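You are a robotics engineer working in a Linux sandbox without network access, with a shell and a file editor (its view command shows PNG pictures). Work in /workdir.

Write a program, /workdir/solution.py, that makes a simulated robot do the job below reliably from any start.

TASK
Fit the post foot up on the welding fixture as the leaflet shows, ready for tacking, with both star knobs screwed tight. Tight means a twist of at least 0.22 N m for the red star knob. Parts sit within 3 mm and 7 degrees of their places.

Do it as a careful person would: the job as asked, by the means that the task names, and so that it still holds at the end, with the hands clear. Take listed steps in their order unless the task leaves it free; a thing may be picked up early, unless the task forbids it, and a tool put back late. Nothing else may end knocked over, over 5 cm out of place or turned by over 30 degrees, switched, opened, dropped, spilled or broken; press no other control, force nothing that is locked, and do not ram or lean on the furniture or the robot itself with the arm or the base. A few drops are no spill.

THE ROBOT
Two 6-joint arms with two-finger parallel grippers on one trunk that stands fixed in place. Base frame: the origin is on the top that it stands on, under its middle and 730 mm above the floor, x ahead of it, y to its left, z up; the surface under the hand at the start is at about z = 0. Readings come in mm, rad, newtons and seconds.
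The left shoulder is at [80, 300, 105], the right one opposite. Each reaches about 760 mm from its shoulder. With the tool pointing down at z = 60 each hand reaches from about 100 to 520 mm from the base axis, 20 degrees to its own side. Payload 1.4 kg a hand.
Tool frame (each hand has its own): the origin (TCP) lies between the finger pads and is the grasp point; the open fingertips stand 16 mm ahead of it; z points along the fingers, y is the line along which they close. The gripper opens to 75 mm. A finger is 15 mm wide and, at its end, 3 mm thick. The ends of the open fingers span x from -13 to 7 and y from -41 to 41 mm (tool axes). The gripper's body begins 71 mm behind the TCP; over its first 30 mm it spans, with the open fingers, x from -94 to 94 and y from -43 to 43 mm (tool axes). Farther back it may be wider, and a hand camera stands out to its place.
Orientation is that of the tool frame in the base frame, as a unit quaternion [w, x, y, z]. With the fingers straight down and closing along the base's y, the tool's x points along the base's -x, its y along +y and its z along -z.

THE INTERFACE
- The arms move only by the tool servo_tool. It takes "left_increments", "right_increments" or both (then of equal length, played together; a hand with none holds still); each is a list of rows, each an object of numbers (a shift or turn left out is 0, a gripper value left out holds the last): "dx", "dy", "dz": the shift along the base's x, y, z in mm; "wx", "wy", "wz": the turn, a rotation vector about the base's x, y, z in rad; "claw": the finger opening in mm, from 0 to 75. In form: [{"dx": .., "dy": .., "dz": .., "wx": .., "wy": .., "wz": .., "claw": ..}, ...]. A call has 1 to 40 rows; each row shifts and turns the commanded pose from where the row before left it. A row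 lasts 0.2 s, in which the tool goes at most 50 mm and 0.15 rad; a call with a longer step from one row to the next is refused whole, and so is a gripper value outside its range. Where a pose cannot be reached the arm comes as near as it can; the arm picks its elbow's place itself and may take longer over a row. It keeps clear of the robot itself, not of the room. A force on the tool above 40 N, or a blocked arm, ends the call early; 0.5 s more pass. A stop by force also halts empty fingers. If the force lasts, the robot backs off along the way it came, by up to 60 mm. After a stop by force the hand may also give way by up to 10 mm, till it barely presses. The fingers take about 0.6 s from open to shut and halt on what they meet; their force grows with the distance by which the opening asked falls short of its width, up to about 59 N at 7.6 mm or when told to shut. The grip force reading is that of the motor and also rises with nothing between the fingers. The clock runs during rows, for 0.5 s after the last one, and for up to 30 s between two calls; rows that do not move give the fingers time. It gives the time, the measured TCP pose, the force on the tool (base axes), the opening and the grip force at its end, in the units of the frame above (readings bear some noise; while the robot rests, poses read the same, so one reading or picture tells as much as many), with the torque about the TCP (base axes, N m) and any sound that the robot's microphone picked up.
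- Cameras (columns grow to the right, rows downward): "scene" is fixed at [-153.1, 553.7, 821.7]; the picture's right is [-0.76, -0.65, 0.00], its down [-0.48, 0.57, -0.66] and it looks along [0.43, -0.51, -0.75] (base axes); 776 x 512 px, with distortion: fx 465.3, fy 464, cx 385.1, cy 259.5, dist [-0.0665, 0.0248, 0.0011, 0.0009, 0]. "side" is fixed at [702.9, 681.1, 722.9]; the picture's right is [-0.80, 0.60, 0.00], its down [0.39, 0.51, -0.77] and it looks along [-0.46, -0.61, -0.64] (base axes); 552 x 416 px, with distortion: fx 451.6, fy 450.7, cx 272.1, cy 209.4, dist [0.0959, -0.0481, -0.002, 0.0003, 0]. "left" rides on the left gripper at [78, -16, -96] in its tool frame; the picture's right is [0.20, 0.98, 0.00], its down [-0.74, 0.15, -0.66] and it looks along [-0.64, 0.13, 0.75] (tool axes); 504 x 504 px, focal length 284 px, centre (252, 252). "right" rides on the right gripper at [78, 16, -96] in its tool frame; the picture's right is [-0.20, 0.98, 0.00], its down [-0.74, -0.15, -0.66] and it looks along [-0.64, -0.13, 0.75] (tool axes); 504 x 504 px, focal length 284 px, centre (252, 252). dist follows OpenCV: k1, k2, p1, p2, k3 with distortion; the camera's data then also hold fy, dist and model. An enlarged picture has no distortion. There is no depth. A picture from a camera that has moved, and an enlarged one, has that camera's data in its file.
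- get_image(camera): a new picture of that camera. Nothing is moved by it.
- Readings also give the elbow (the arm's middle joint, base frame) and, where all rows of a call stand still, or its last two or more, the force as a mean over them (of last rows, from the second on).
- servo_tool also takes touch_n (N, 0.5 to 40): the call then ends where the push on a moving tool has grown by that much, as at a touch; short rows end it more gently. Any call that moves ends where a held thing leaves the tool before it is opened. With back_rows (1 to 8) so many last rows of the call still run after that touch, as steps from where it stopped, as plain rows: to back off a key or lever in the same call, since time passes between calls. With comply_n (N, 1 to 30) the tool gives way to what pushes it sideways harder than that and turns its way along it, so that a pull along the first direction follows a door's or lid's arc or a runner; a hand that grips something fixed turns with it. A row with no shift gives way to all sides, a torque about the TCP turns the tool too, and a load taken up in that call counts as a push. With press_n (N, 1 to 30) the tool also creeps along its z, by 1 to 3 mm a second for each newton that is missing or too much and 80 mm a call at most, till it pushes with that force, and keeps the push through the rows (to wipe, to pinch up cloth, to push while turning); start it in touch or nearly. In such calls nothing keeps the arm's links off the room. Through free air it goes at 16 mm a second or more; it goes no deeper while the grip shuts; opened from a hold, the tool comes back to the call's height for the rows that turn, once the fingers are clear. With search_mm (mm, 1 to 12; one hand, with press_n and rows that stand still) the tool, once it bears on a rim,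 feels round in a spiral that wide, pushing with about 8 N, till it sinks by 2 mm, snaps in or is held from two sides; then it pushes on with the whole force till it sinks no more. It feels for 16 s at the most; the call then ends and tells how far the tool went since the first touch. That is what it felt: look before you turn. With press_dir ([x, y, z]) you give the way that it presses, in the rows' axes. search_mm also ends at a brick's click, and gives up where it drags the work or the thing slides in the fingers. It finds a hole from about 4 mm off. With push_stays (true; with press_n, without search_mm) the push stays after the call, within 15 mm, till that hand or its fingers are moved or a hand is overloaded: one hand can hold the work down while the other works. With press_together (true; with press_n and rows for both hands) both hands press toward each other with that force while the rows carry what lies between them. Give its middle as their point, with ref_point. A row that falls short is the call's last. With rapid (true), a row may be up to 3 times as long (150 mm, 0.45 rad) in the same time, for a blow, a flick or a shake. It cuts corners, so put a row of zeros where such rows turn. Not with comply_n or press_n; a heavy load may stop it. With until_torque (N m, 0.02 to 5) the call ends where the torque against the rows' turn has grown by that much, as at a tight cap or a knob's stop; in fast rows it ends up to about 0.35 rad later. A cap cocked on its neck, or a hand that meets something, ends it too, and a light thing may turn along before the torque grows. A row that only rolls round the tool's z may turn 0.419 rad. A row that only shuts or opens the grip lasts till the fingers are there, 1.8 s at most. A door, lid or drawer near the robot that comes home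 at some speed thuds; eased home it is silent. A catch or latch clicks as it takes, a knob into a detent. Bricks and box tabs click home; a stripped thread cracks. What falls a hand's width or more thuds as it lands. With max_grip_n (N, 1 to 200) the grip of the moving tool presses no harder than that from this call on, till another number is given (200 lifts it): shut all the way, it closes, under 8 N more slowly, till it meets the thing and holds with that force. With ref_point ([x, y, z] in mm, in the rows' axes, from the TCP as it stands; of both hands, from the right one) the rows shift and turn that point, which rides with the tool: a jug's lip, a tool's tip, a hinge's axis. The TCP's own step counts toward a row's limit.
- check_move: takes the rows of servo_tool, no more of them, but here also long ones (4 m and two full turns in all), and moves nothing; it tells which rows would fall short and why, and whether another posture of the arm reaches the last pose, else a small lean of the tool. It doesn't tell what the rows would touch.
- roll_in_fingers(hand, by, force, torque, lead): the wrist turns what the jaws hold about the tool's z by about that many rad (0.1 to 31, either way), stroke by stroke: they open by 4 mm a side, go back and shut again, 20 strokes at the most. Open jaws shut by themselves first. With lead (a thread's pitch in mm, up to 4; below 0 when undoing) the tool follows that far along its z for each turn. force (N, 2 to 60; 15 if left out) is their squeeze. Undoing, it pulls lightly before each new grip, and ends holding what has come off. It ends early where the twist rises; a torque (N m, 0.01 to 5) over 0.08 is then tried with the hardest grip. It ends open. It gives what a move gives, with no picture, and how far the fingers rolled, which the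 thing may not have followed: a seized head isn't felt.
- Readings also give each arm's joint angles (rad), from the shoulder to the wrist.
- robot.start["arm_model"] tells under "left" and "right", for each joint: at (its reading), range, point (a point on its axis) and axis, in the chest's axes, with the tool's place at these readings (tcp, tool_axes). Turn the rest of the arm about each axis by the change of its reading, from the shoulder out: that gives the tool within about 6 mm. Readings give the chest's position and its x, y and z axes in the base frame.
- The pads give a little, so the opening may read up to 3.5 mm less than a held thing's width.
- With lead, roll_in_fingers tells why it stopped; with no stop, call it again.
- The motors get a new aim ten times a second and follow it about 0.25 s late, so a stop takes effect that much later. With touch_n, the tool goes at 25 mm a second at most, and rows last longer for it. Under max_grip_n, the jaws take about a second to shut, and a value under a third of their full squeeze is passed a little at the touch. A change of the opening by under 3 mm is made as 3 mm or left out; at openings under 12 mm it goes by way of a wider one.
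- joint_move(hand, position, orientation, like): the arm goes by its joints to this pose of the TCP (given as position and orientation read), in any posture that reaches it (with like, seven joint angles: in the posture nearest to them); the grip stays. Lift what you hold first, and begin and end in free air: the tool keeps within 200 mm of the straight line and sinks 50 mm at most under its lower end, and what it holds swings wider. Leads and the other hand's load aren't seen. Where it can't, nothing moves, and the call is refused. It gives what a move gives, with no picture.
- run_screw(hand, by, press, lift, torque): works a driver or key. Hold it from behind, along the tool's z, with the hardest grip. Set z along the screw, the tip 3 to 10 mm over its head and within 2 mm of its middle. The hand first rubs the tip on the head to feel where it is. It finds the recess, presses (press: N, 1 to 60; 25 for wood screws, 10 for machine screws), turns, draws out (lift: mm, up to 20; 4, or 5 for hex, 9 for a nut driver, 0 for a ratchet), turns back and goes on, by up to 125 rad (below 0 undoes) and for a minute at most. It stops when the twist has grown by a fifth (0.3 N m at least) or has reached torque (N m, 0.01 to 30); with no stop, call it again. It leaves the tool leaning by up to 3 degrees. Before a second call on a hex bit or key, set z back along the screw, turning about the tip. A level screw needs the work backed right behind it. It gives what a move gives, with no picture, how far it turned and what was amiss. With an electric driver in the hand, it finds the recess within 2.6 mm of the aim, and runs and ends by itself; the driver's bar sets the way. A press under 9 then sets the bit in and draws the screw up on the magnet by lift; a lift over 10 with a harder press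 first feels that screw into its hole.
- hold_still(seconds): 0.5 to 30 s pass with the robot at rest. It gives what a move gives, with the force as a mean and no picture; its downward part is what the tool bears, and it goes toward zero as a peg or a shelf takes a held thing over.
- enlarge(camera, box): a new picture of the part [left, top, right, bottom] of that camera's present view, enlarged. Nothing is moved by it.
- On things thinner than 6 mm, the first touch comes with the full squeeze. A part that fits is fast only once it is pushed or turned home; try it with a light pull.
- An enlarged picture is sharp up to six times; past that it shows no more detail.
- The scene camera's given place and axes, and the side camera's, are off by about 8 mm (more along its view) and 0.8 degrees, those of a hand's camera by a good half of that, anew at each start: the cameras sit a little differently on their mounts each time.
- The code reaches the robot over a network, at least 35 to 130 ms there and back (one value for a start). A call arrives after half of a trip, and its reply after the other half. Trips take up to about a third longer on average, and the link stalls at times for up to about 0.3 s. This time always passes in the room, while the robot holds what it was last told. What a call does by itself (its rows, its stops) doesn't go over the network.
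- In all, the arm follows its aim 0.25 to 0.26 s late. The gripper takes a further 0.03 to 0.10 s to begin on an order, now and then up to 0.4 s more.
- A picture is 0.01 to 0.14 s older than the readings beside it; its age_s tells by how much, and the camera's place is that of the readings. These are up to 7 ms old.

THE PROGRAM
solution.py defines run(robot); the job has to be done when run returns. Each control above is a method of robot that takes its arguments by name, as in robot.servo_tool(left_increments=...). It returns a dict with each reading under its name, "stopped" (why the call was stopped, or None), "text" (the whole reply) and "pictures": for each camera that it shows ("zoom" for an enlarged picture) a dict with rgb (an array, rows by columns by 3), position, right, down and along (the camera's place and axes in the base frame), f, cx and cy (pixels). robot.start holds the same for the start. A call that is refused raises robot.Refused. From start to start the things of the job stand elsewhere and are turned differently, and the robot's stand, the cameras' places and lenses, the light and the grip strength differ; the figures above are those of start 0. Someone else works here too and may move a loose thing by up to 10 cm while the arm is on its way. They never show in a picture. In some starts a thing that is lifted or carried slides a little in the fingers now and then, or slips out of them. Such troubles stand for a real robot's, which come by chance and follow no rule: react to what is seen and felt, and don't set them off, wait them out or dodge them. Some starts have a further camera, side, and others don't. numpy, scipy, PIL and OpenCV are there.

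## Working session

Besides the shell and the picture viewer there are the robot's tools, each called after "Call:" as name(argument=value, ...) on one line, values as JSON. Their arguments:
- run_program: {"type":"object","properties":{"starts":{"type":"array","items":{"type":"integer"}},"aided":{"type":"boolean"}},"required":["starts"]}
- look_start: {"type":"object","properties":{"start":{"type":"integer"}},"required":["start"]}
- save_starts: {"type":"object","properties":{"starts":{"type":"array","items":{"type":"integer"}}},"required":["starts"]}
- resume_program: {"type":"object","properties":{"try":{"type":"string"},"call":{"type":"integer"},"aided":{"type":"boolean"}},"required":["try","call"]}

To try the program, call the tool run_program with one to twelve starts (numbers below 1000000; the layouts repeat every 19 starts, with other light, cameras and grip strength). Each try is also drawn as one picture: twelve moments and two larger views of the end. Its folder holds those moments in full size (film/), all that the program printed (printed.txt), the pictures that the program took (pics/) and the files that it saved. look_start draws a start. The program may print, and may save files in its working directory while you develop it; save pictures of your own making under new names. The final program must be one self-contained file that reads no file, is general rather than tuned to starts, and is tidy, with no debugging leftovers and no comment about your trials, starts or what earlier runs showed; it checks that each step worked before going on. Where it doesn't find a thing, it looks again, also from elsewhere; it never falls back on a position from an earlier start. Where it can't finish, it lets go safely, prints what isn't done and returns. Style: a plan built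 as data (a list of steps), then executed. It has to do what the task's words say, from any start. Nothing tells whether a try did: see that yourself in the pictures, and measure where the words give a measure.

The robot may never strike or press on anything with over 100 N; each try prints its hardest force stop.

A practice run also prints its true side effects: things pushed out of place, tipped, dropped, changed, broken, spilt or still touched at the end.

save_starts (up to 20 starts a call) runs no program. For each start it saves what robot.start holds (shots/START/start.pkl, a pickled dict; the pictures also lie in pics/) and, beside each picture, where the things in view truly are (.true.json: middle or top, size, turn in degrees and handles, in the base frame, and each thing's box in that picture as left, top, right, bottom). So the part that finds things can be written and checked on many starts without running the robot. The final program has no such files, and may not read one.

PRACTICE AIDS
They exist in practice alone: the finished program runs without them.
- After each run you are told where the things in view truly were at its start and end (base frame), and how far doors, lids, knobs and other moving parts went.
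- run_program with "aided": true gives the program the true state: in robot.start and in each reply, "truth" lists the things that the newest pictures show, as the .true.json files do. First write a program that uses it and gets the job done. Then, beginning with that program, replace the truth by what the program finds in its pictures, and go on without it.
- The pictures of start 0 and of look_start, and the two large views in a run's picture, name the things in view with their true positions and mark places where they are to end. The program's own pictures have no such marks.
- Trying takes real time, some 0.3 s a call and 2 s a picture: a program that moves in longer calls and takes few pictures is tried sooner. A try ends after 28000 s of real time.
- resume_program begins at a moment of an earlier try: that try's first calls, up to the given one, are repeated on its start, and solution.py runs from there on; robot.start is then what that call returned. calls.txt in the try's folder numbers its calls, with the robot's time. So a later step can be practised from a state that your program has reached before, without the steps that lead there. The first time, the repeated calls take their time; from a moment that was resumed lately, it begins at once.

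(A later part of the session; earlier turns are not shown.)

```bash
cd /workdir && cat src/l_work.py
```

```text
# ---------------------------------------------------------------- handling the parts

ENTERED, PLAY, PATIENCE = .5, 1., 12
PRESS = 8.
PITCH, LOBE, WIDE, GRIP_HEIGHT = 1.25, 60, 52, 21.5


class Fitter:
    """Carries out the steps: takes parts up, brings them to their places and checks each move."""

    def __init__(self, arms, world, survey):
        self.arms, self.world, self.survey = arms, world, survey

    def fitted(self):
        return [thing for thing in self.world.things if thing.step]

    def goal(self, step):
        """The step's place, moved half as far as the parts that guide it are off theirs, so that their play does not add up."""
        F = self.world.fixture
        goal = F @ step.place
        guides = [thing for thing in self.fitted() if thing.kind in step.guides]
        if not guides:
            return goal
        marks = apply(goal, box(-15, 15, -15, 15) @ np.eye(2, 3)) + EZ * step.depth
        moved = np.mean([apply(thing.T @ inv(nearest_like(thing.kind, F @ thing.step.place, thing.T)), marks) for thing in guides], 0)
        was, now = ((points - points.mean(0)) @ [1, 1j, 0] for points in (marks, moved))
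        return nudge(goal, np.r_[(moved - marks).mean(0)[:2], 0, 0, 0, np.angle(now @ was.conj())] / 2)

    def at_goal(self, thing, step):
        return norm((thing.T - self.goal(step))[:2, 3]) < 8

    def on_stud(self, thing):
        """Whether the thing is a knob that stands on one of the studs, where the thread may hold it."""
        return thing.T[2, 2] > .98 and any(
            norm(off[:2]) < 5 and off[2] < step.depth + 4 for step in PLAN if step.twist and step.kind is thing.kind
            for off in [gap(self.world.fixture @ step.place, thing.T)])

    # -------- looking

    def feel(self, arm):
        """Check by the opening that the fingers still hold their load."""
        if not self.holds(arm):
            raise Trouble(f"the {arm.load.name} is not in the {arm.hand} hand")

    def see_load(self, arm, views, drift=SAME, widely=False):
        """Measure how the load lies in the fingers: near where it was felt, unless it has plainly slid."""
        thing, tool = arm.load, inv(drift) @ arm.tool()
        T, axes, spin = tool @ inv(arm.grasp), tool[:3, :3], 15 if thing.kind is KNOB else .8
        self.world.unveil(views, thing)
        fit = settle_on(views, thing.kind, T, spread([1.2, .5, 1.2], [.7, 1, spin], axes))
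        wide = settle_on(views, thing.kind, T, spread([4, .7, 4], [1.5, 9, spin + 1], axes), 5)
        note("narrow/wide", round(fit.share, 2), round(wide.share, 2))
        if wide.share > fit.share + (.02 if widely else .3 if thing.kind is BAR else .12):
            fit = wide
        note("load", round(fit.share, 2), round(fit.length), fmt(gap(inv(arm.grasp), inv(tool) @ fit.T)))
        keep(views, [(thing.shape, fit.T)])
        if fit.share < .3:
            raise Trouble(f"the {thing.name} does not show in the {arm.hand} hand")
        arm.grasp = inv(fit.T) @ tool
        thing.T = arm.tool() @ inv(arm.grasp)

    def see_free(self, arm, thing, relief):
        """Measure from above how a free part lies; whether that is about as it was thought to."""
        kind, view = thing.kind, arm.look(thing.middle, 2 * thing.shape.radius + 60)

        def worth(fit):
            wrong_way_up = kind is BAR and abs(fit.T[2, 2]) > .9 and pegs_up(view, fit.T) != (fit.T[2, 2] < 0)
            return fit.share + .08 * math.log(fit.length + 1) + .06 * (fit is fits[0]) - .3 * wrong_way_up

        self.world.unveil([view], thing)
        expected = settle_on([view], kind, thing.T, spread([2.5, 2.5, .6 if thing.depth else 1], [1.5, 1.5, 4]))
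        fits = [fit_free([view], kind, expected, relief)]
        if len(kind.rests) > 1 and not thing.depth:
            fits += [fit for fit in rest_fits(view, kind, thing.middle, relief) if fit.share > .5]
        fit = max(fits, key=worth)
        T = fit.T if fit is fits[0] else nearest_like(kind, fit.T, thing.T)
        note("seen", round(fit.share, 2), round(fit.length), fmt(gap(thing.T, T)), *(["OTHER", round(fits[0].share, 2)] * (fit is not fits[0])))
        keep([view], [(thing.shape, T)])
        if fit.share < .35:
            raise Trouble(f"the {thing.name} is not where it was")
        off, thing.T = gap(thing.T, T), T
        return norm(off[:3]) < 12 and norm(off[3:]) < 20 * DEG

    def both_views(self, arm, thing):
        """Pictures of a part over the fixture from this hand and from the idle one, and this hand's drift."""
        point, span = thing.middle - 3 * EZ, 2 * thing.shape.radius + 80
        arm.other.watch(apply(thing.T, thing.kind.skin[::len(thing.kind.skin) // 40 + 1]))
        views = [arm.look(point, span), arm.other.look(point, span + 30)]
        drift, _ = [bearings(view, self.world, thing) for view in views]
        return views, drift

    # -------- moves

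    def take(self, arm, thing, T, grasp, width):
        """Shut the fingers on a part at the pose T; they square it up and bring it to their middle."""
        off = gap(inv(grasp), inv(arm.tool()) @ T) @ lever(-inv(grasp)[:3, 3]).T
        arm.set_claw(0)
        note("grip", round(arm.opening - width, 1), fmt(off))
        if not -5.5 < arm.opening - width < 3 or arm.opening < 1.2:
            arm.set_claw(max(arm.opening, width) + 2 * GAP)
            raise Trouble(f"the {arm.hand} hand missed the {thing.name}")
        arm.load, arm.meant, arm.width, thing.holder = thing, grasp, width, arm
        arm.grasp = grasp @ inv(nudge(SAME, off * [1, 0, 1, 0, 1, 0]))

    def let_go(self, arm):
        thing, arm.load = arm.load, None
        if thing.holder is arm:
            thing.holder = None
        arm.set_claw(max(arm.width + 2 * GAP, 14))

    def pick(self, thing, move, step):
        arm, world = move.arm, self.world
        relative, top = inv(thing.T) @ move.tool, apply(thing.T, thing.shape.corners)[:, 2].max()
        hover = max(top + 14 - apply(move.tool, (0, 0, 14))[2], 24)
        q, relief, others = arm.solve(move.tool[None]), world.relief(thing), arm.other.rods(arm.other.refuges(world.relief())[-1])
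        opening = widest(move.width, lambda opening: arm.room(q, opening, relief, others, spare=0)[0] > 1)
        arm.travel(arm.raised(q[0], hover), claw=opening, landing=True)
        if not self.see_free(arm, thing, relief):
            return
        tool = thing.T @ relative
        way = unit(EZ - tool[:3, 1] * tool[2, 1])
        near = arm.solve(pose(way * 15) @ tool)
        if norm(gap(tool, move.tool)[:2]) > 3:
            arm.glide(arm.raised(near, hover - 15), landing=True)
        if norm(gap(arm.tool(), tool)[:2]) > 4:
            arm.creep(near)
        arm.follow(arm.line(arm.aim, near, 8.) + arm.line(near, arm.solve(tool), 6.), landing=True)
        if norm(arm.miss[:3]) > 2.2:
            arm.glide(arm.solve(tool), landing=True, free=False)
        self.take(arm, thing, thing.T, move.grasp, move.width)
        if not self.on_stud(thing):
            arm.glide(arm.raised(arm.solve(tool), max(LIFT, thing.depth + 6)), 6., landing=thing.kind.mass > .3)
        thing.depth = 0.
        self.feel(arm)

    def probe(self, arm, goal, depth, drift, twist):
        """Dip the load again and again where its hole most likely is; the drift with which it went in, if it did."""
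        thing, touches = arm.load, []
        heights = apply(goal, thing.shape.corners)[:, 2]
        foot = thing.shape.corners[heights < heights.min() + .2].mean(0)
        spots = np.dstack(np.meshgrid(*[np.arange(-3, 3.1, .25)] * 2))
        belief = np.exp(-dot(spots, spots) / 1.) + .06 * np.exp(-dot(spots, spots) / 5.)

        def posture(height):
            return arm.raised(arm.solve(drift @ shift(*spot, depth + min(height, 0)) @ goal @ arm.grasp), max(height, 0))

        def landed():
            return apply(inv(drift) @ thing.T, foot) - apply(goal, foot) - EZ * depth

        for _ in range(5 if twist else 10):
            spot = spots.reshape(-1, 2)[np.argmax(cv2.GaussianBlur(belief, (0, 0), 2.4))]
            level = np.median(touches) if touches else 0
            arm.dip(posture(max(level, 0) + 4), posture(-min(depth + 1, 10)))
            touch = landed()
            if -ENTERED * min(depth, 10) < touch[2] < min(level, 0) - 1 and not twist:
                arm.glide(posture(-min(depth, 10)), landing=True, free=False)
            note("dip", spot, touch.round(1), landed()[2].round(1))
            if self.catches(arm, twist) if twist else landed()[2] < -ENTERED * min(depth, 10):
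                felt = landed() * [1, 1, 0]
                return pose(unit(felt) * max(norm(felt) - PLAY, 0)) @ drift
            self.feel(arm)
            arm.allow_for(np.r_[(.75 if norm(touch[:2] - spot) > 2 else .45) * (touch[:2] - spot), 0, 0, 0, 0])
            belief *= 1 - .85 * np.exp(-(np.linalg.norm(spots - touch[:2], axis=2) / .8) ** 3)
            touches.append(touch[2])

    def press_home(self, arm, goal, depth, drift):
        """Shake the load down to its goal; whether it got there."""
        for beyond in (3, 9) if depth else (1,):
            arm.glide(arm.solve(drift @ shift(z=-beyond) @ goal @ arm.grasp), 5., landing=True, free=False)
            note("down", round((inv(drift) @ arm.load.T)[2, 3] - goal[2, 3], 1), arm.force)
            if (inv(drift) @ arm.load.T)[2, 3] - goal[2, 3] < np.clip(.4 * depth, 3.5, 7.5):
                return True
        return not depth

    def lower(self, arm, goal, depth, twist):
        """Aim the load at the goal by both hands' cameras and feel it into its hole; the hand's drift."""
        thing, drift, felt = arm.load, SAME, arm.grasp

        def posture(height):
            return arm.raised(arm.solve(drift @ shift(z=depth + 4) @ goal @ arm.grasp), height - 4)

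        arm.travel(posture(17))
        for attempt in range(4):
            if attempt:
                arm.glide(posture(13), 6.)
            arm.allow_for(arm.dip(posture(17 - 4 * bool(attempt)), posture(10 - 3 * bool(attempt))))
            self.feel(arm)
            views, drift = self.both_views(arm, thing)
            arm.grasp = felt
            self.see_load(arm, views, drift, widely=attempt % 2)
            if twist:
                self.clear_for_rolling(arm)
            entered = self.probe(arm, goal, depth, drift, twist) if depth else drift
            if entered is not None and (twist or self.press_home(arm, goal, depth, entered)):
                return entered
        arm.glide(posture(17))
        raise Trouble(f"the {thing.name} would not go in")

    def leave(self, arm, goal, depth):
        """Let the load go at its goal, lift the hand and see that it sits there."""
        thing = arm.load
        self.let_go(arm)
        thing.T, thing.depth = goal, depth
        arm.glide(arm.raised(arm.aim, 35), 7.)
        if depth and not self.sits(arm, thing, goal):
            raise Trouble(f"the {thing.name} does not sit in its place")

    def put(self, thing, move, goal, depth):
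        goal = nearest_like(thing.kind, goal, move.tool @ inv(move.arm.meant))
        self.lower(move.arm, goal, depth, 0.)
        self.leave(move.arm, goal, depth)

    def fasten(self, thing, move, goal, depth, twist):
        """Start the knob on its stud, with room to roll the hand forward, and screw it tight."""
        arm, drift = move.arm, SAME
        goal = nearest_like(thing.kind, goal, move.tool @ inv(arm.meant))
        self.clear_for_rolling(arm)
        if not (self.on_stud(thing) and self.catches(arm, twist)):
            first, last = arm.sweep(shift(z=depth) @ goal @ arm.grasp, WIDE)
            drift = self.lower(arm, goal @ turn(EZ, np.clip(LOBE + 15 - last, 0, -first)), depth, twist)
        seat = (drift @ goal)[2, 3]
        self.screw(arm, seat, np.clip(thing.T[2, 3] - seat + 2, 0, depth), twist)
        self.leave(arm, pose(goal[:3, 3], plumb(arm.tool() @ DOWN)[:3, :3]), depth)

    def sits(self, arm, thing, goal):
        """Whether both hands' cameras show the part at the goal; if so, note just where it is."""
        thing.T = goal
        views, _ = self.both_views(arm, thing)
        fit = settle_on(self.world.unveil(views, thing), thing.kind, goal, spread([1, 1, 2], [2, 2, 15 if thing.kind is KNOB else 1.5]))
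        crest = shift(z=thing.shape.high[2])
        off = gap(goal @ crest, fit.T @ crest)
        note("sits", round(fit.share, 2), round(fit.length), fmt(off))
        keep(views, [(thing.shape, fit.T)])
        if fit.share < .4 or norm(off[:2]) > 3 or not -3.5 < off[2] < 2.5 or norm(off[3:5]) > 5 * DEG:
            return False
        if thing.kind is BAR and pegs_up(views[0], fit.T):
            note("PEGS UP")
            return False
        thing.T = settle_on(views, thing.kind, nudge(goal, off * [1, 1, 0, 0, 0, 1]), spread([.5, .5, .03], [.05, .05, 1])).T
        return True

    def clear_for_rolling(self, arm):
        q = arm.solve(plumb(arm.tool()) @ yaws(24))
        arm.other.make_way(q[slack(q) > -.1])

    def catches(self, arm, twist):
        """Give the knob a short turn on its stud, and tell by a light pull whether the thread has taken it."""
        centre = plumb(arm.tool())
        end = min(arm.sweep(centre, arm.width)[1], LOBE)
        stopped = arm.roll(shift(z=-4) @ centre, 0, end, until_torque=twist)
        self.feel(arm)
        arm.trace([shift(z=height) @ (plumb(arm.tool()) if stopped else centre @ turn(EZ, end)) for height in (0, 3, 6, 9)])
        note("pull", round(arm.tool()[2, 3] - centre[2, 3], 1))
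        self.feel(arm)
        return arm.tool()[2, 3] < centre[2, 3] + 3.5

    def screw(self, arm, seat, travel, twist):
        """Run the knob down to the height seat by strokes, then turn it on in small steps until it holds the twist."""
        centre = plumb(arm.tool())
        arm.trace([centre @ shift(z=depth) for depth in (-2, -1, 0)])
        angle, turned, small_steps, tight = 0., 0., 0, 0
        centre[2, 3] = seat + travel + GRIP_HEIGHT
        first, last = arm.sweep(centre, WIDE)
        note("sweep", first, last)

        def rolled(near):
            return near + rotvec((inv(centre @ turn(EZ, near)) @ arm.tool())[:3, :3])[2] / DEG

        while tight < 2:
            if turned * PITCH / 360 > travel + 4 or last - first < LOBE + 10:
                raise Trouble("the knob does not get tight")
            here = centre @ shift(z=min(turned * PITCH / 360, travel))
            if last - angle < (5 if small_steps else 15) or not turned:
                now = rolled(angle)
                angle = now - LOBE * max((now - first) // LOBE, 0)
                arm.set_claw(WIDE)
                arm.roll(here, now, angle, 14, rapid=True)
                arm.set_claw(0)
            if arm.opening < arm.width - 8:
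                raise Trouble("the knob has slipped out of the fingers")
            end, stopped = angle + 5 if small_steps else last, None
            if small_steps:
                arm.roll(here, angle, end)
            else:
                far = turned * PITCH / 360 < travel - 2.5
                stopped = arm.roll(here, angle, end, 14 if far else 7, PITCH, rapid=far, until_torque=twist)
                end = rolled((angle + end) / 2) if stopped else end
            tight = tight + 1 + (arm.twist > 1.25 * twist) if small_steps and arm.twist > twist else 0
            small_steps = 10 if stopped or arm.twist > twist / 2 else max(small_steps - 1, 0)
            turned, angle = turned + max(end - angle, 1), end
            note(f"{turned:.0f}:{arm.twist}/{arm.opening:.0f}", *([(arm.tool()[:3, 3] - here[:3, 3]).round()] if not small_steps else []))

    def seat(self, thing, move, step):
        if step.twist:
            self.fasten(thing, move, self.goal(step), step.depth, step.twist)
        else:
            self.put(thing, move, self.goal(step), step.depth)
        thing.step = step

    def park(self, thing, move, step):
        self.put(thing, move, move.tool @ inv(move.arm.meant), move.more)

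    def drag(self, thing, move, step):
        """Press the shut fingers on a part, draw it into the open and look for it there."""
        arm, pressed = move.arm, shift(z=-PRESS) @ move.tool
        arm.set_claw(0)
        arm.travel(arm.raised(arm.solve(move.tool), 25), landing=True)
        arm.trace([shift(z=height) @ pressed for height in np.linspace(25 + PRESS, 0, 9)]
                  + [pose(way) @ pressed for way in np.linspace(np.zeros(3), move.more, 14)])
        note("dragged", arm.force, (arm.tool()[:3, 3] - move.tool[:3, 3] - move.more).round(1))
        arm.glide(arm.raised(arm.aim, 40), 7.)
        self.world.things.remove(thing)
        self.survey.search(thing.kind, thing.middle + move.more)

    def reach_in(self, taker, thing, grasp):
        """Bring the open fingers round a part that the other hand holds, by looking at it; where it was seen."""
        seen = thing.T
        for distance in (46, 30, 30, 30):
            taker.creep(taker.solve(seen @ grasp @ shift(z=-distance)))
            view = taker.look(thing.middle, 2 * thing.shape.radius + 50)
            fit = settle_on(self.world.unveil([view], thing), thing.kind, seen, spread(1.5, 1.))
            note("other", round(fit.share, 2), fmt(gap(thing.T, fit.T)))
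            keep([view], [(thing.shape, fit.T)])
            seen = fit.T if fit.share > .45 else seen
            if distance < 40:
                taker.creep(taker.solve(seen @ grasp))
                note("at", fmt(gap(seen @ grasp, taker.tool())))
                if norm(gap(seen @ grasp, taker.tool())[:3]) < 3.5:
                    return seen
        raise Blocked(taker, taker.aim, f"cannot get its fingers round the {thing.name}")

    def hand_over(self, thing, move, step):
        giver, taker, (grasp, width) = move.arm, move.arm.other, move.more
        place, back = move.tool @ inv(giver.meant), shift(z=-BACK_OFF)
        opening = widest(width, lambda opening: hands_apart(giver, giver.meant, giver.width, taker, grasp, opening - 2 * GAP) > 3)
        taker.withdraw()
        giver.travel(giver.solve(move.tool @ back))
        taker.travel(taker.solve(place @ grasp @ back), claw=opening)
        giver.settle(giver.solve(move.tool))
        self.feel(giver)
        self.see_load(giver, [giver.look(thing.middle, 2 * thing.shape.radius + 50)])
        try:
            self.take(taker, thing, self.reach_in(taker, thing, grasp), grasp, width)
            self.let_go(giver)
        finally:
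            empty = giver if thing.holder is taker else taker
            if empty is taker:
                taker.set_claw(opening)
            empty.glide(empty.solve(empty.tool(empty.aim) @ back), 7.)
        taker.glide(taker.solve(place @ grasp @ back))
        giver.withdraw()
        self.feel(taker)

    def set_down(self, thing):
        """Lay the load on a free spot of the table: as it would rest there, or else just under the upright hand."""
        arm, kind, relief, spots = thing.holder, thing.kind, self.world.relief(), self.survey.table(35.)
        resting = sorted((rest @ like @ arm.grasp for rest in kind.rests for like in kind.symmetries), key=lambda tool: tool[2, 2])
        held = np.r_[apply(inv(arm.grasp), kind.shape.corners), fingers_shape(round(arm.opening)).corners]
        places = np.array([shift(x, y) @ yaw for x, y, _ in spots[relief.height(spots, 2) < 12] for yaw in yaws(8)])
        for upright in [pose(R=tool[:3, :3]) for tool in resting[:3] if tool[2, 2] < -.5] + [DOWN]:
            tools = places @ shift(z=3 - apply(upright, held)[:, 2].min()) @ upright
            q = arm.solve(tools)
            cost = arm.strain(q, arm.solve(shift(z=LIFT) @ tools)) + np.linalg.norm(tools[:, :2, 3] - (250, 0), axis=1) / 100
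            for i in np.argsort(cost)[:100]:
                if np.isfinite(cost[i]) and arm.room(q[i:i + 1], arm.width + 2 * GAP, relief)[0]:
                    arm.travel(q[i], landing=True)
                    return self.let_go(arm)
        raise Trouble(f"there is no room to put the {thing.name} down")

    def holds(self, arm):
        return -5.5 < arm.opening - arm.width < 3 + 3 * (arm.load.kind is KNOB) and arm.opening > 1.2

    def free_hands(self):
        """Put down what the hands still hold, open them and lift them clear."""
        for arm in self.arms:
            if arm.load and self.holds(arm) and not self.on_stud(arm.load):
                self.set_down(arm.load)
            elif arm.load:
                self.let_go(arm)
            if arm.tool()[2, 3] < 130:
                with contextlib.suppress(Blocked):
                    arm.glide(arm.raised(arm.aim, 50), 7.)

    def recover(self, thing, step, arm):
        """After a trouble: free the hands and find out where the part now is."""
        self.free_hands()
        goal = nearest_like(thing.kind, self.goal(step), thing.T)
        if self.at_goal(thing, step) and not step.twist and self.sits(arm, thing, goal):
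            thing.step = step
            return thing
        self.world.things.remove(thing)
        return self.survey.search(thing.kind, thing.middle)

    def choose(self, step):
        """Of the free parts of the step's kind, the one farthest to its side."""
        side = step.place[1, 3] + step.place[0, 3]
        free = [thing for thing in self.world.things if thing.kind is step.kind and not thing.step]
        return max(free, key=lambda thing: (thing.middle[1] + .1 * thing.middle[0]) * side) if free else self.survey.search(step.kind)

    def carry_out(self, step):
        """Bring a part of the step's kind to its place, trying anew after each trouble."""
        thing, lost, failures, patience, why = None, False, 0, PATIENCE, "no move led to the goal"
        for arm in self.arms:
            arm.barred.clear()
        while not (thing and thing.step):
            if patience < 0:
                raise Trouble(why)
            try:
                if thing not in self.world.things:
                    thing, lost = self.choose(step), False
                if lost:
                    thing, lost = self.recover(thing, step, arm), False
                    continue
                move = next_move(self.arms, self.world, thing, self.goal(step), step.depth, bool(step.twist), failures)
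                if not thing.holder and (not np.isfinite(move.cost) or failures % 4 == 3 and not thing.depth):
                    move = min(move._replace(cost=move.cost + 100), dragging(self.arms, self.world, thing), key=lambda move: move.cost)
                if not np.isfinite(move.cost):
                    raise Trouble(f"there is no way to move the {thing.name}")
                note("\n" + move.action, thing.name, move.arm.hand, round(move.cost, 1))
                arm, patience = move.arm, patience - .2
                getattr(self, move.action)(thing, move, step)
            except (Trouble, ValueError) as trouble:
                note("\nTROUBLE", trouble if isinstance(trouble, Trouble) else __import__("traceback").format_exc()[-500:])
                failures, patience, why = failures + 1, patience - getattr(trouble, "weight", 1), str(trouble)
                blocked = isinstance(trouble, Blocked)
                if blocked:
                    trouble.arm.barred.append(trouble.q)
                if thing and thing.holder:
                    lost = failures % 2 == 0 or not self.holds(thing.holder)
                else:
                    lost = lost or not blocked or bool(thing) and self.at_goal(thing, step)


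def widest(width, fits):
    """The opening with which to go round something of this width: a generous one if it fits."""
    return next((opening for opening in (min(width + 24, 75), min(width + 16, 75)) if fits(opening)), width + 2 * GAP)


def nearest_like(kind, T, near):
    """Of the poses in which the part looks just as at T, the one turned most like the pose near."""
    turns = T @ (yaws(360) if kind.round else kind.symmetries)
    return turns[np.argmax((turns[:, :3, :3] * near[:3, :3]).sum((1, 2)))]
```

```bash
cd /workdir && cat src/j_plan.py src/k_steps.py src/m_main.py src/f_world.py
```

```text
# ---------------------------------------------------------------- choosing grasps and moves

PAD = np.array([(x, 0, z) for z in range(-11, 14, 2) for x in range(5, -12, -2) if x > -6.5 - (14 - z) * .85], float)
GAP, LIFT, BACK_OFF = 5., 22., 85.
PARKING_COST, PASSING_COST = 4., 9.
Move = collections.namedtuple("Move", "cost action arm tool grasp width more", defaults=[None] * 4)
SKEWS = np.array([shift(z=9) @ turn(EX, angle) @ shift(z=-9) for angle in (-24, -12, 12, 24)])


def hand_distance(hand, opening, points):
    """How far points in the tool's frame are from the hand."""
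    camera = np.linalg.norm(points - apply(MOUNTS[hand], (0, 0, -12)), axis=-1) - 24
    return np.min([fingers_shape(round(opening)).distance(points), body_shape(round(opening)).distance(points), camera], 0)


@functools.lru_cache(None)
def grasps(kind):
    """The ways to hold a part: tool poses in its frame, the widths gripped, and costs that rise as the pads bear less."""
    table = []
    for axis, width, points in kind.grips:
        sides = (1,) if len(kind.symmetries) > 1 and not axis[2] else (1, -1)
        for point, side, angle, depth in itertools.product(points, sides, range(0, 360, 10), (16.5, 13, 10, 6, 1)):
            z = rot(axis * angle * DEG) @ (EX if axis[2] else -EZ)
            G = pose(point - depth * z, np.array([cross(axis * side, z), axis * side, z]).T)
            bearing = PAD[np.all([kind.shape.distance(apply(G, PAD + EY * s * (width / 2 - 1.2))) < 0 for s in (1, -1)], 0)]
            if len(bearing) >= 9 and hand_distance("left", width + 2 * GAP, apply(inv(G), kind.skin[::3])).min() > 3:
                leverage = norm(apply(G, bearing.mean(0)) - kind.shape.middle)
                table.append((G, width, 14 / len(bearing) + 2 / bearing.std(0).max() + leverage / 60 + 2 * (depth > 14)
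                              + 1.5 * (kind.round and width < 12)))
    return tuple(np.array(column) for column in zip(*table))


class Holds:
    """Ways for one arm to hold a part, each with the cost of its moves so far and the first one's tool pose and grasp."""

    def __init__(self, arm, kind, G, width, cost, first=None):
        keep = np.isfinite(cost)
        self.arm, self.kind, self.G, self.width, self.cost = arm, kind, G[keep], width[keep], cost[keep]
        self.first, self.least = None if first is None else first[keep], cost.min(initial=np.inf)

    def dearer(self, extra, first=None):
        return Holds(self.arm, self.kind, self.G, self.width, self.cost + extra, self.first if first is None else first)

    def through(self, T, rise, relief, watched=False, skew=SAME):
        """Those of them with which the part can be at the pose T, and that much above it."""
        arm, held = self.arm, self.kind.symmetries[:, None] @ self.G
        tools = T @ held @ skew
        q, high = arm.solve(tools), arm.solve(shift(z=rise + 20) @ tools)
        tilt = np.arccos(np.clip(-tools[..., 2, 2], -1, 1))
        costs = np.where(tilt < 1.75, arm.strain(q, arm.solve(shift(z=rise) @ tools)) + tilt ** 2, np.inf)
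        costs += (5 if watched else 1.5) * np.maximum(.55 + tools[..., 2, :3] @ arm.mount[:3, 2], 0)
        others = arm.other.rods(arm.other.refuges(relief)[-1])
        for width in np.unique(self.width):
            chosen = np.isfinite(costs) & (self.width == width)
            if chosen.any():
                room = arm.room(q[chosen], width + 2 * GAP, relief, others)
                above = np.nan_to_num(np.minimum(*arm.clearance(high[chosen], width + 2 * GAP, others)), nan=99)
                costs[chosen] += np.array([np.inf, 1.2, .3, 0])[room * (above > 4)]
        best, each = costs.argmin(0), np.arange(len(self.G))
        return self.dearer(costs[best, each], np.stack([tools, held], 2)[best, each] if self.first is None else None)

    def move(self, action):
        if not len(self.G):
            return Move(np.inf, action, self.arm)
        best = self.cost.argmin()
        return Move(self.least, action, self.arm, *self.first[best], self.width[best])


def parkings(kind, world, relief):
    """Free places between the arms to put a part down, with the depth to which it goes in."""
    F = world.fixture
    slots = [(F @ step.place, step.depth) for step in PLAN if step.kind is kind and kind in (GUSSET, CHEEK, WEB)]
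    places = [(T, depth) for T, depth in slots if relief.ground(T[:3, 3]) < T[2, 3] + 2]
    if kind in (BAR, POST, PIN):
        spots = [shift(x, y) @ turn(EZ, yaw) for y in range(-150, 151, 30) for x, yaw in
                 (((-60, 90), (60, 90), (-30, 0)) if kind is BAR else ((-60, 0), (60, 0)))]
        spots = [(F @ T, 13., DECK) for T in spots if np.abs(apply(T, kind.shape.corners)[:, 1]).max() < 165]
    else:
        rests = kind.rests[:2 if kind is GUSSET else 1]
        spots = [(shift(x, y) @ turn(EZ, yaw) @ rest, 0., 0.) for x in range(130, 470, 35) for y in range(-120, 121, 40)
                 for rest in rests for yaw in range(0, 360 // (len(kind.symmetries) if rest[2, 2] > .9 else 1), 45)]
    for T, depth, level in sorted(spots, key=lambda spot: max(norm(spot[0][:3, 3] - shoulder(hand)) for hand in SIDE)):
        outline = (apply(T, kind.skin)[:, None] + np.c_[circle(6, sides=4), np.zeros(4)]).reshape(-1, 3)
        if relief.height(outline).max() < level + 6 and len(places) < (8 if kind.round else 32):
            places.append((T, depth))
    return places


MEETINGS = np.array([pose((x, 0, z), from_quaternion(q)) for x, z in ((250, 230), (330, 230), (290, 290))
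                     for q in unit(np.random.default_rng(2).normal(size=(1200, 4)))])


def hands_apart(giver, A, giver_width, taker, B, taker_width):
    """How far two hands at the poses A and B stay from each other as they come and go."""
    least = np.inf
    for out_a, out_b in ((0, 0), (0, 18), (18, 0), (0, 45), (45, 0)):
        relative = inv(A @ shift(z=-out_a)) @ B @ shift(z=-out_b)
        for one, width, two, width_two, T in ((giver, giver_width, taker, taker_width, relative),
                                              (taker, taker_width, giver, giver_width, inv(relative))):
            points = apply(T, hand_points(two.hand, round(width_two + GAP))[0][::2])
            least = min(least, hand_distance(one.hand, width + GAP, points).min() - GAP / 2)
            if least < 2:
                return least
    return least


def passing(givers, takers, relief, action):
    """The best way to pass the part in the air from one of the givers' holds to one of the takers'."""
    giver, taker, kind = givers.arm, takers.arm, givers.kind
    best, dice = Move(np.inf, action, giver), np.random.default_rng(3)
    if not len(givers.G) or not len(takers.G):
        return best
    a, b, s = (dice.integers(len(table), size=6000) for table in (givers.G, takers.G, kind.symmetries))
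    a, b, s = np.unique([a, b, s], axis=1)
    A, B = givers.G[a], kind.symmetries[s] @ takers.G[b]
    costs = givers.cost[a] + takers.cost[b] + PASSING_COST
    pads = np.linalg.norm(apply(A, [(0, 0, 8)]) - apply(B, [(0, 0, 8)]), axis=2)[:, 0]
    awkward = 2 * np.maximum(dot(A[:, :3, 2], B[:, :3, 2]) + .3, 0) + np.maximum(24 - pads, 0) / 4
    tried, places = 0, MEETINGS @ pose(-kind.shape.middle)
    for i in np.argsort(costs + awkward + dice.uniform(0, 1, len(a)))[:1200]:
        widths = givers.width[a[i]], takers.width[b[i]]
        apart = hands_apart(giver, A[i], widths[0], taker, B[i], widths[1])
        if apart < 2:
            continue
        hands = (giver, places @ A[i], widths[0]), (taker, places @ B[i], widths[1])
        postures = [(arm.solve(tools), arm.solve(tools @ shift(z=-BACK_OFF))) for arm, tools, _ in hands]
        total = costs[i] + 6 / min(apart, 12) + giver.strain(*postures[0]) + taker.strain(*postures[1])
        total += sum(1.5 * np.maximum(tools[:, :3, 2] @ [0, SIDE[arm.hand], .7] + .6, 0) for arm, tools, _ in hands)
        for m in np.argsort(total)[:3]:
            if total[m] < best.cost and all(arm.room(np.array([q[m] for q in own]), width + 2 * GAP, relief,
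                                                     arm.other.rods(others[0][m])[:4]).min() == 3
                                            for (arm, _, width), own, others in zip(hands, postures, postures[::-1])):
                first = (hands[0][1][m], A[i]) if givers.first is None else givers.first[a[i]]
                best = Move(total[m], action, giver, *first, widths[0], (B[i], widths[1]))
        tried += 1
        if tried > 60:
            break
    return best


def dragging(arms, world, thing):
    """The best way to draw a part into the open by its top."""
    shape, relief, best = thing.shape, world.relief(thing), Move(np.inf, "drag", arms[0])
    column, skin = thing.middle + np.outer(np.arange(50, -5, -.5), EZ), apply(thing.T, thing.kind.skin)
    crest = column[np.argmax(shape.distance(apply(inv(thing.T), column)) < 0)]
    tools = pose(crest) @ np.concatenate([yaws(18) @ turn(EY, tilt) for tilt in (0, -20, -40)]) @ DOWN @ shift(z=-14)
    ring = thing.middle + np.c_[circle(shape.radius + 12), np.zeros(24)]
    for way, arm in itertools.product(np.c_[np.r_[circle(25, sides=12), circle(50, sides=12)], np.zeros(24)], arms):
        swept = skin + np.linspace(.3 * way, way, 8)[:, None]
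        if np.mean(relief.ground(swept) > swept[..., 2] + 3) > .003:
            continue
        ends = [arm.solve(pose(offset) @ tools) for offset in (0 * way, way / 2, way, LIFT * EZ)]
        costs = arm.strain(*ends) + 2 * (1 + tools[:, 2, 2]) + norm(way) / 50 + 12 * np.mean(relief.ground(ring + way) > skin[:, 2].min() + 3)
        for i in np.argsort(costs)[:6]:
            if costs[i] < best.cost and arm.room(np.array([q[i] for q in ends]), 0, relief).all():
                best = Move(costs[i], "drag", arm, tools[i], more=way)
    return best


def next_move(arms, world, thing, goal, depth, straight, failures=0):
    """The first move on the cheapest way to get a part to its goal: at once, by putting it down for a new
    grasp, or by passing it from hand to hand. A straight grasp at the goal is one along the part's axis."""
    kind, holder, relief = thing.kind, thing.holder, world.relief(thing)
    G, width, cost = grasps(kind)
    every = [Holds(arm, kind, G, width, cost + np.random.default_rng(failures).uniform(0, max(failures - 1, 0), len(G))) for arm in arms]

    def finishing(holds):
        if straight:
            rolls = np.mean(slack(holds.arm.solve(goal @ shift(z=30) @ DOWN @ yaws(72))) > .06)
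            holds = holds.dearer(np.where((holds.G[:, 2, 2] > -.995) | (rolls < .25), np.inf, 40 * max(.6 - rolls, 0)))
        return holds.through(goal, depth + 8, relief, True)

    def cheapest(moves):
        return min(moves, key=lambda move: move.cost)

    def action(name):
        return name if holder else "pick"

    if holder:
        starts = [Holds(holder, kind, holder.meant[None], np.array([holder.width]), np.zeros(1))]
    else:
        starts = [holds.through(thing.T, max(LIFT, thing.depth + 6), relief) for holds in every]
        if not any(len(holds.G) for holds in starts):
            starts = [holds.dearer(np.where((holds.width * abs(skew[1, 2]) < 7) | (failures % 2 == 1), 6 * abs(skew[1, 2]), np.inf))
                      .through(thing.T, LIFT, relief, skew=skew) for holds in every for skew in SKEWS]
    best = cheapest(finishing(holds).move(action("seat")) for holds in starts)
    if best.cost < min(holds.least for holds in starts) + PARKING_COST + 2:
        return best
    ends, stops = [finishing(holds) for holds in every], []
    for T, sunk_in in parkings(kind, world, relief):
        arrive = cheapest(holds.through(T, sunk_in + 8, relief, True).move(action("park")) for holds in starts)
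        leave = min(holds.through(T, LIFT, relief).least for holds in ends)
        stops.append((arrive._replace(more=sunk_in), leave, T, sunk_in))
        best = cheapest([best, stops[-1][0]._replace(cost=arrive.cost + leave + PARKING_COST)])
    if best.cost < min(holds.least for holds in starts) + min(holds.least for holds in ends) + PASSING_COST:
        return best
    best = cheapest([best] + [passing(givers, takers, relief, action("hand_over"))
                              for givers in starts for takers in ends if takers.arm is not givers.arm])
    if np.isfinite(best.cost):
        return best
    for _, leave, T, sunk_in in sorted(stops, key=lambda stop: stop[1])[:2]:
        for givers in starts:
            takers = every[arms.index(givers.arm.other)].through(T, sunk_in + 8, relief, True).dearer(leave + PARKING_COST)
            best = cheapest([best, passing(givers, takers, relief, action("hand_over"))])
    for arrive, _, T, _ in sorted(stops, key=lambda stop: stop[0].cost)[:4]:
        for holds, takers in zip(every, ends[::-1]):
            onward = passing(holds.through(T, LIFT, relief), takers, relief, "pick")
            best = cheapest([best, arrive._replace(cost=arrive.cost + PARKING_COST + onward.cost)])
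    return best


# ---------------------------------------------------------------- the plan

class Step:
    """A part's place on the fixture, how far it slides down into it, the kinds of parts that guide it there,
    and the twist to which it is screwed."""

    def __init__(self, kind, x, y, z, yaw=0, depth=13., guides=(), twist=0.):
        self.kind, self.place = kind, shift(x, y, z) @ turn(EZ, yaw)
        self.depth, self.guides, self.twist = depth, guides, twist
        self.name = f"the {kind.name} at ({x}, {y})"


PLAN = [
    Step(BAR, 0, 30, 0), Step(BAR, 0, -30, 0),
    Step(POST, 0, 120, 0), Step(POST, 0, -120, 0),
    Step(PIN, 0, 60, 0), Step(PIN, 0, -60, 0),
    Step(SOLE, 0, 0, 14, depth=18.),
    Step(STRAP, 0, 90, 22, depth=20.), Step(STRAP, 0, -90, 22, yaw=180, depth=20.),
    Step(KNOB, 0, 90, 34, depth=8., twist=.42), Step(KNOB, 0, -90, 34, depth=8., twist=.42),
    Step(GUSSET, 0, 35, 22, yaw=180, depth=7., guides=(SOLE,)), Step(GUSSET, 0, -35, 22, depth=7., guides=(SOLE,)),
    Step(CHEEK, 15, 0, 22, depth=7., guides=(SOLE,)), Step(CHEEK, -15, 0, 22, depth=7., guides=(SOLE,)),
    Step(WEB, 0, 17, 22, yaw=90, depth=50., guides=(CHEEK,)), Step(WEB, 0, -17, 22, yaw=90, depth=50., guides=(CHEEK,)),
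    Step(CROWN, 0, 0, 72, depth=9., guides=(WEB,)),
    Step(PIPE, 0, 0, 22, depth=56., guides=(CROWN,)),
]


def run(robot):
    world = World()
    arms = [Arm(robot, hand, world) for hand in SIDE]
    arms[0].other, arms[1].other = arms[1], arms[0]
    survey = Survey(arms, world)
    fitter = Fitter(arms, world, survey)
    to_do = list(PLAN)
    try:
        survey.explore()
        while to_do:
            fitter.carry_out(to_do[0])
            to_do.pop(0)
    except Trouble as trouble:
        print(f"Stopped, for {trouble}. Not fitted:", "; ".join(step.name for step in to_do))
    for withdraw in [fitter.free_hands] + [arm.withdraw for arm in arms]:
        try:
            withdraw()
        except Trouble as trouble:
            print(f"The hands could not be drawn back, for {trouble}.")


# ---------------------------------------------------------------- what is known of the table

class Trouble(Exception):
    """Something did not go as meant; the step has to be looked at and tried anew."""
    weight = 1


class Missing(Trouble):
    """A part is nowhere to be seen."""
    weight = 4


class Blocked(Trouble):
    """An arm cannot get to a posture."""
    weight = .4

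    def __init__(self, arm, q, why):
        super().__init__(f"the {arm.hand} arm {why}")
        self.arm, self.q = arm, q


class Thing:
    """A part or a piece of furniture at the pose T."""

    def __init__(self, shape, T, kind=None, name=None):
        self.shape, self.T, self.kind, self.name = shape, T, kind, name or kind.name
        self.holder, self.step, self.depth = None, None, 0.

    @property
    def middle(self):
        return apply(self.T, self.shape.middle)


class Relief:
    """A height map of things, grown by each of the margins, to test many points at once."""

    CORNER, CELL, SIZE, MARGINS = np.array([-150., -825.]), 1.5, (620, 1130), (1.5, 4.5, 9.)

    def __init__(self, things):
        heights = np.full(self.SIZE, -99, np.float32)
        slabs = [apply(thing.T, piece) for thing in things for piece in thing.shape.pieces]
        for slab in sorted(slabs, key=lambda corners: corners[:, 2].max()):
            outline = cv2.convexHull(((slab[:, :2] - self.CORNER) / self.CELL * 16).astype(np.int32)[:, ::-1].copy())
            cv2.fillConvexPoly(heights, outline, float(slab[:, 2].max()), shift=4)
        self.bare, self.maps = np.maximum(heights, 0), []
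        for margin in self.MARGINS:
            disc = cv2.getStructuringElement(cv2.MORPH_ELLIPSE, (2 * round(margin / self.CELL) + 1,) * 2)
            self.maps.append(cv2.dilate(self.bare, disc) + margin * .6)
        self.wide, plus = [self.maps[-1]], cv2.getStructuringElement(cv2.MORPH_CROSS, (3, 3))
        for square, diamond in ((25, 7), (11, 4)):
            self.wide.append(cv2.dilate(cv2.dilate(self.wide[-1], np.ones((square, square))), plus, iterations=diamond))

    def cells(self, points):
        cells = np.clip((points[..., :2] - self.CORNER) / self.CELL + .5, 0, np.array(self.SIZE) - 1).astype(np.int32)
        return cells[..., 0] * self.SIZE[1] + cells[..., 1]

    def room(self, points):
        """For each point, how many of the margins it keeps."""
        index = self.cells(points)
        return sum((points[..., 2] > heights.ravel()[index]).astype(np.int8) for heights in self.maps)

    def height(self, points, width=0):
        """The greatest height within 9, 37 or 51 mm of each point, for the widths 0, 1 and 2."""
        return self.wide[width].ravel()[self.cells(points)]

    def ground(self, points):
        return self.bare.ravel()[self.cells(points)]


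class World:
    def __init__(self):
        self.things, self.cell, self.kept = [], [], (None, None)
        self.unseen = 85.
        self.add(mast_shape(), SAME, name="mast")
        for hand in SIDE:
            self.add(Shape().prism(rectangle(76, 204), 0, 8).finish(), pose(shoulder(hand)), name="arm's foot")

    def add(self, shape, T, kind=None, name=None):
        self.things.append(Thing(shape, T, kind, name))
        return self.things[-1]

    @property
    def fixture(self):
        return self.cell[0].T

    def set_fixture(self, T):
        """The furniture and the walls keep their places round the fixture."""
        self.cell = self.cell or [self.add(shape, T, name=name) for shape, name in (
            (FIXTURE, "fixture"), (FURNITURE, "furniture"), (walls_shape(), "walls"))]
        for thing in self.cell:
            thing.T = T

    def standing(self, without=None):
        return [thing for thing in self.things if thing.holder is None and thing is not without]

    def relief(self, without=None):
        things = self.standing(without)
        key = b"".join(thing.T.tobytes() for thing in things)
        if self.kept[0] != key:
            self.kept = key, Relief(things)
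        return self.kept[1]

    def blockers(self, without=(), margin=0.):
        return [(thing.shape, thing.T, margin) for thing in self.things if thing not in without]

    def unveil(self, views, *things):
        """Let everything but these things stand in the way of the views."""
        for view in views:
            view.blockers = view.hands + self.blockers(things)
        return views
```

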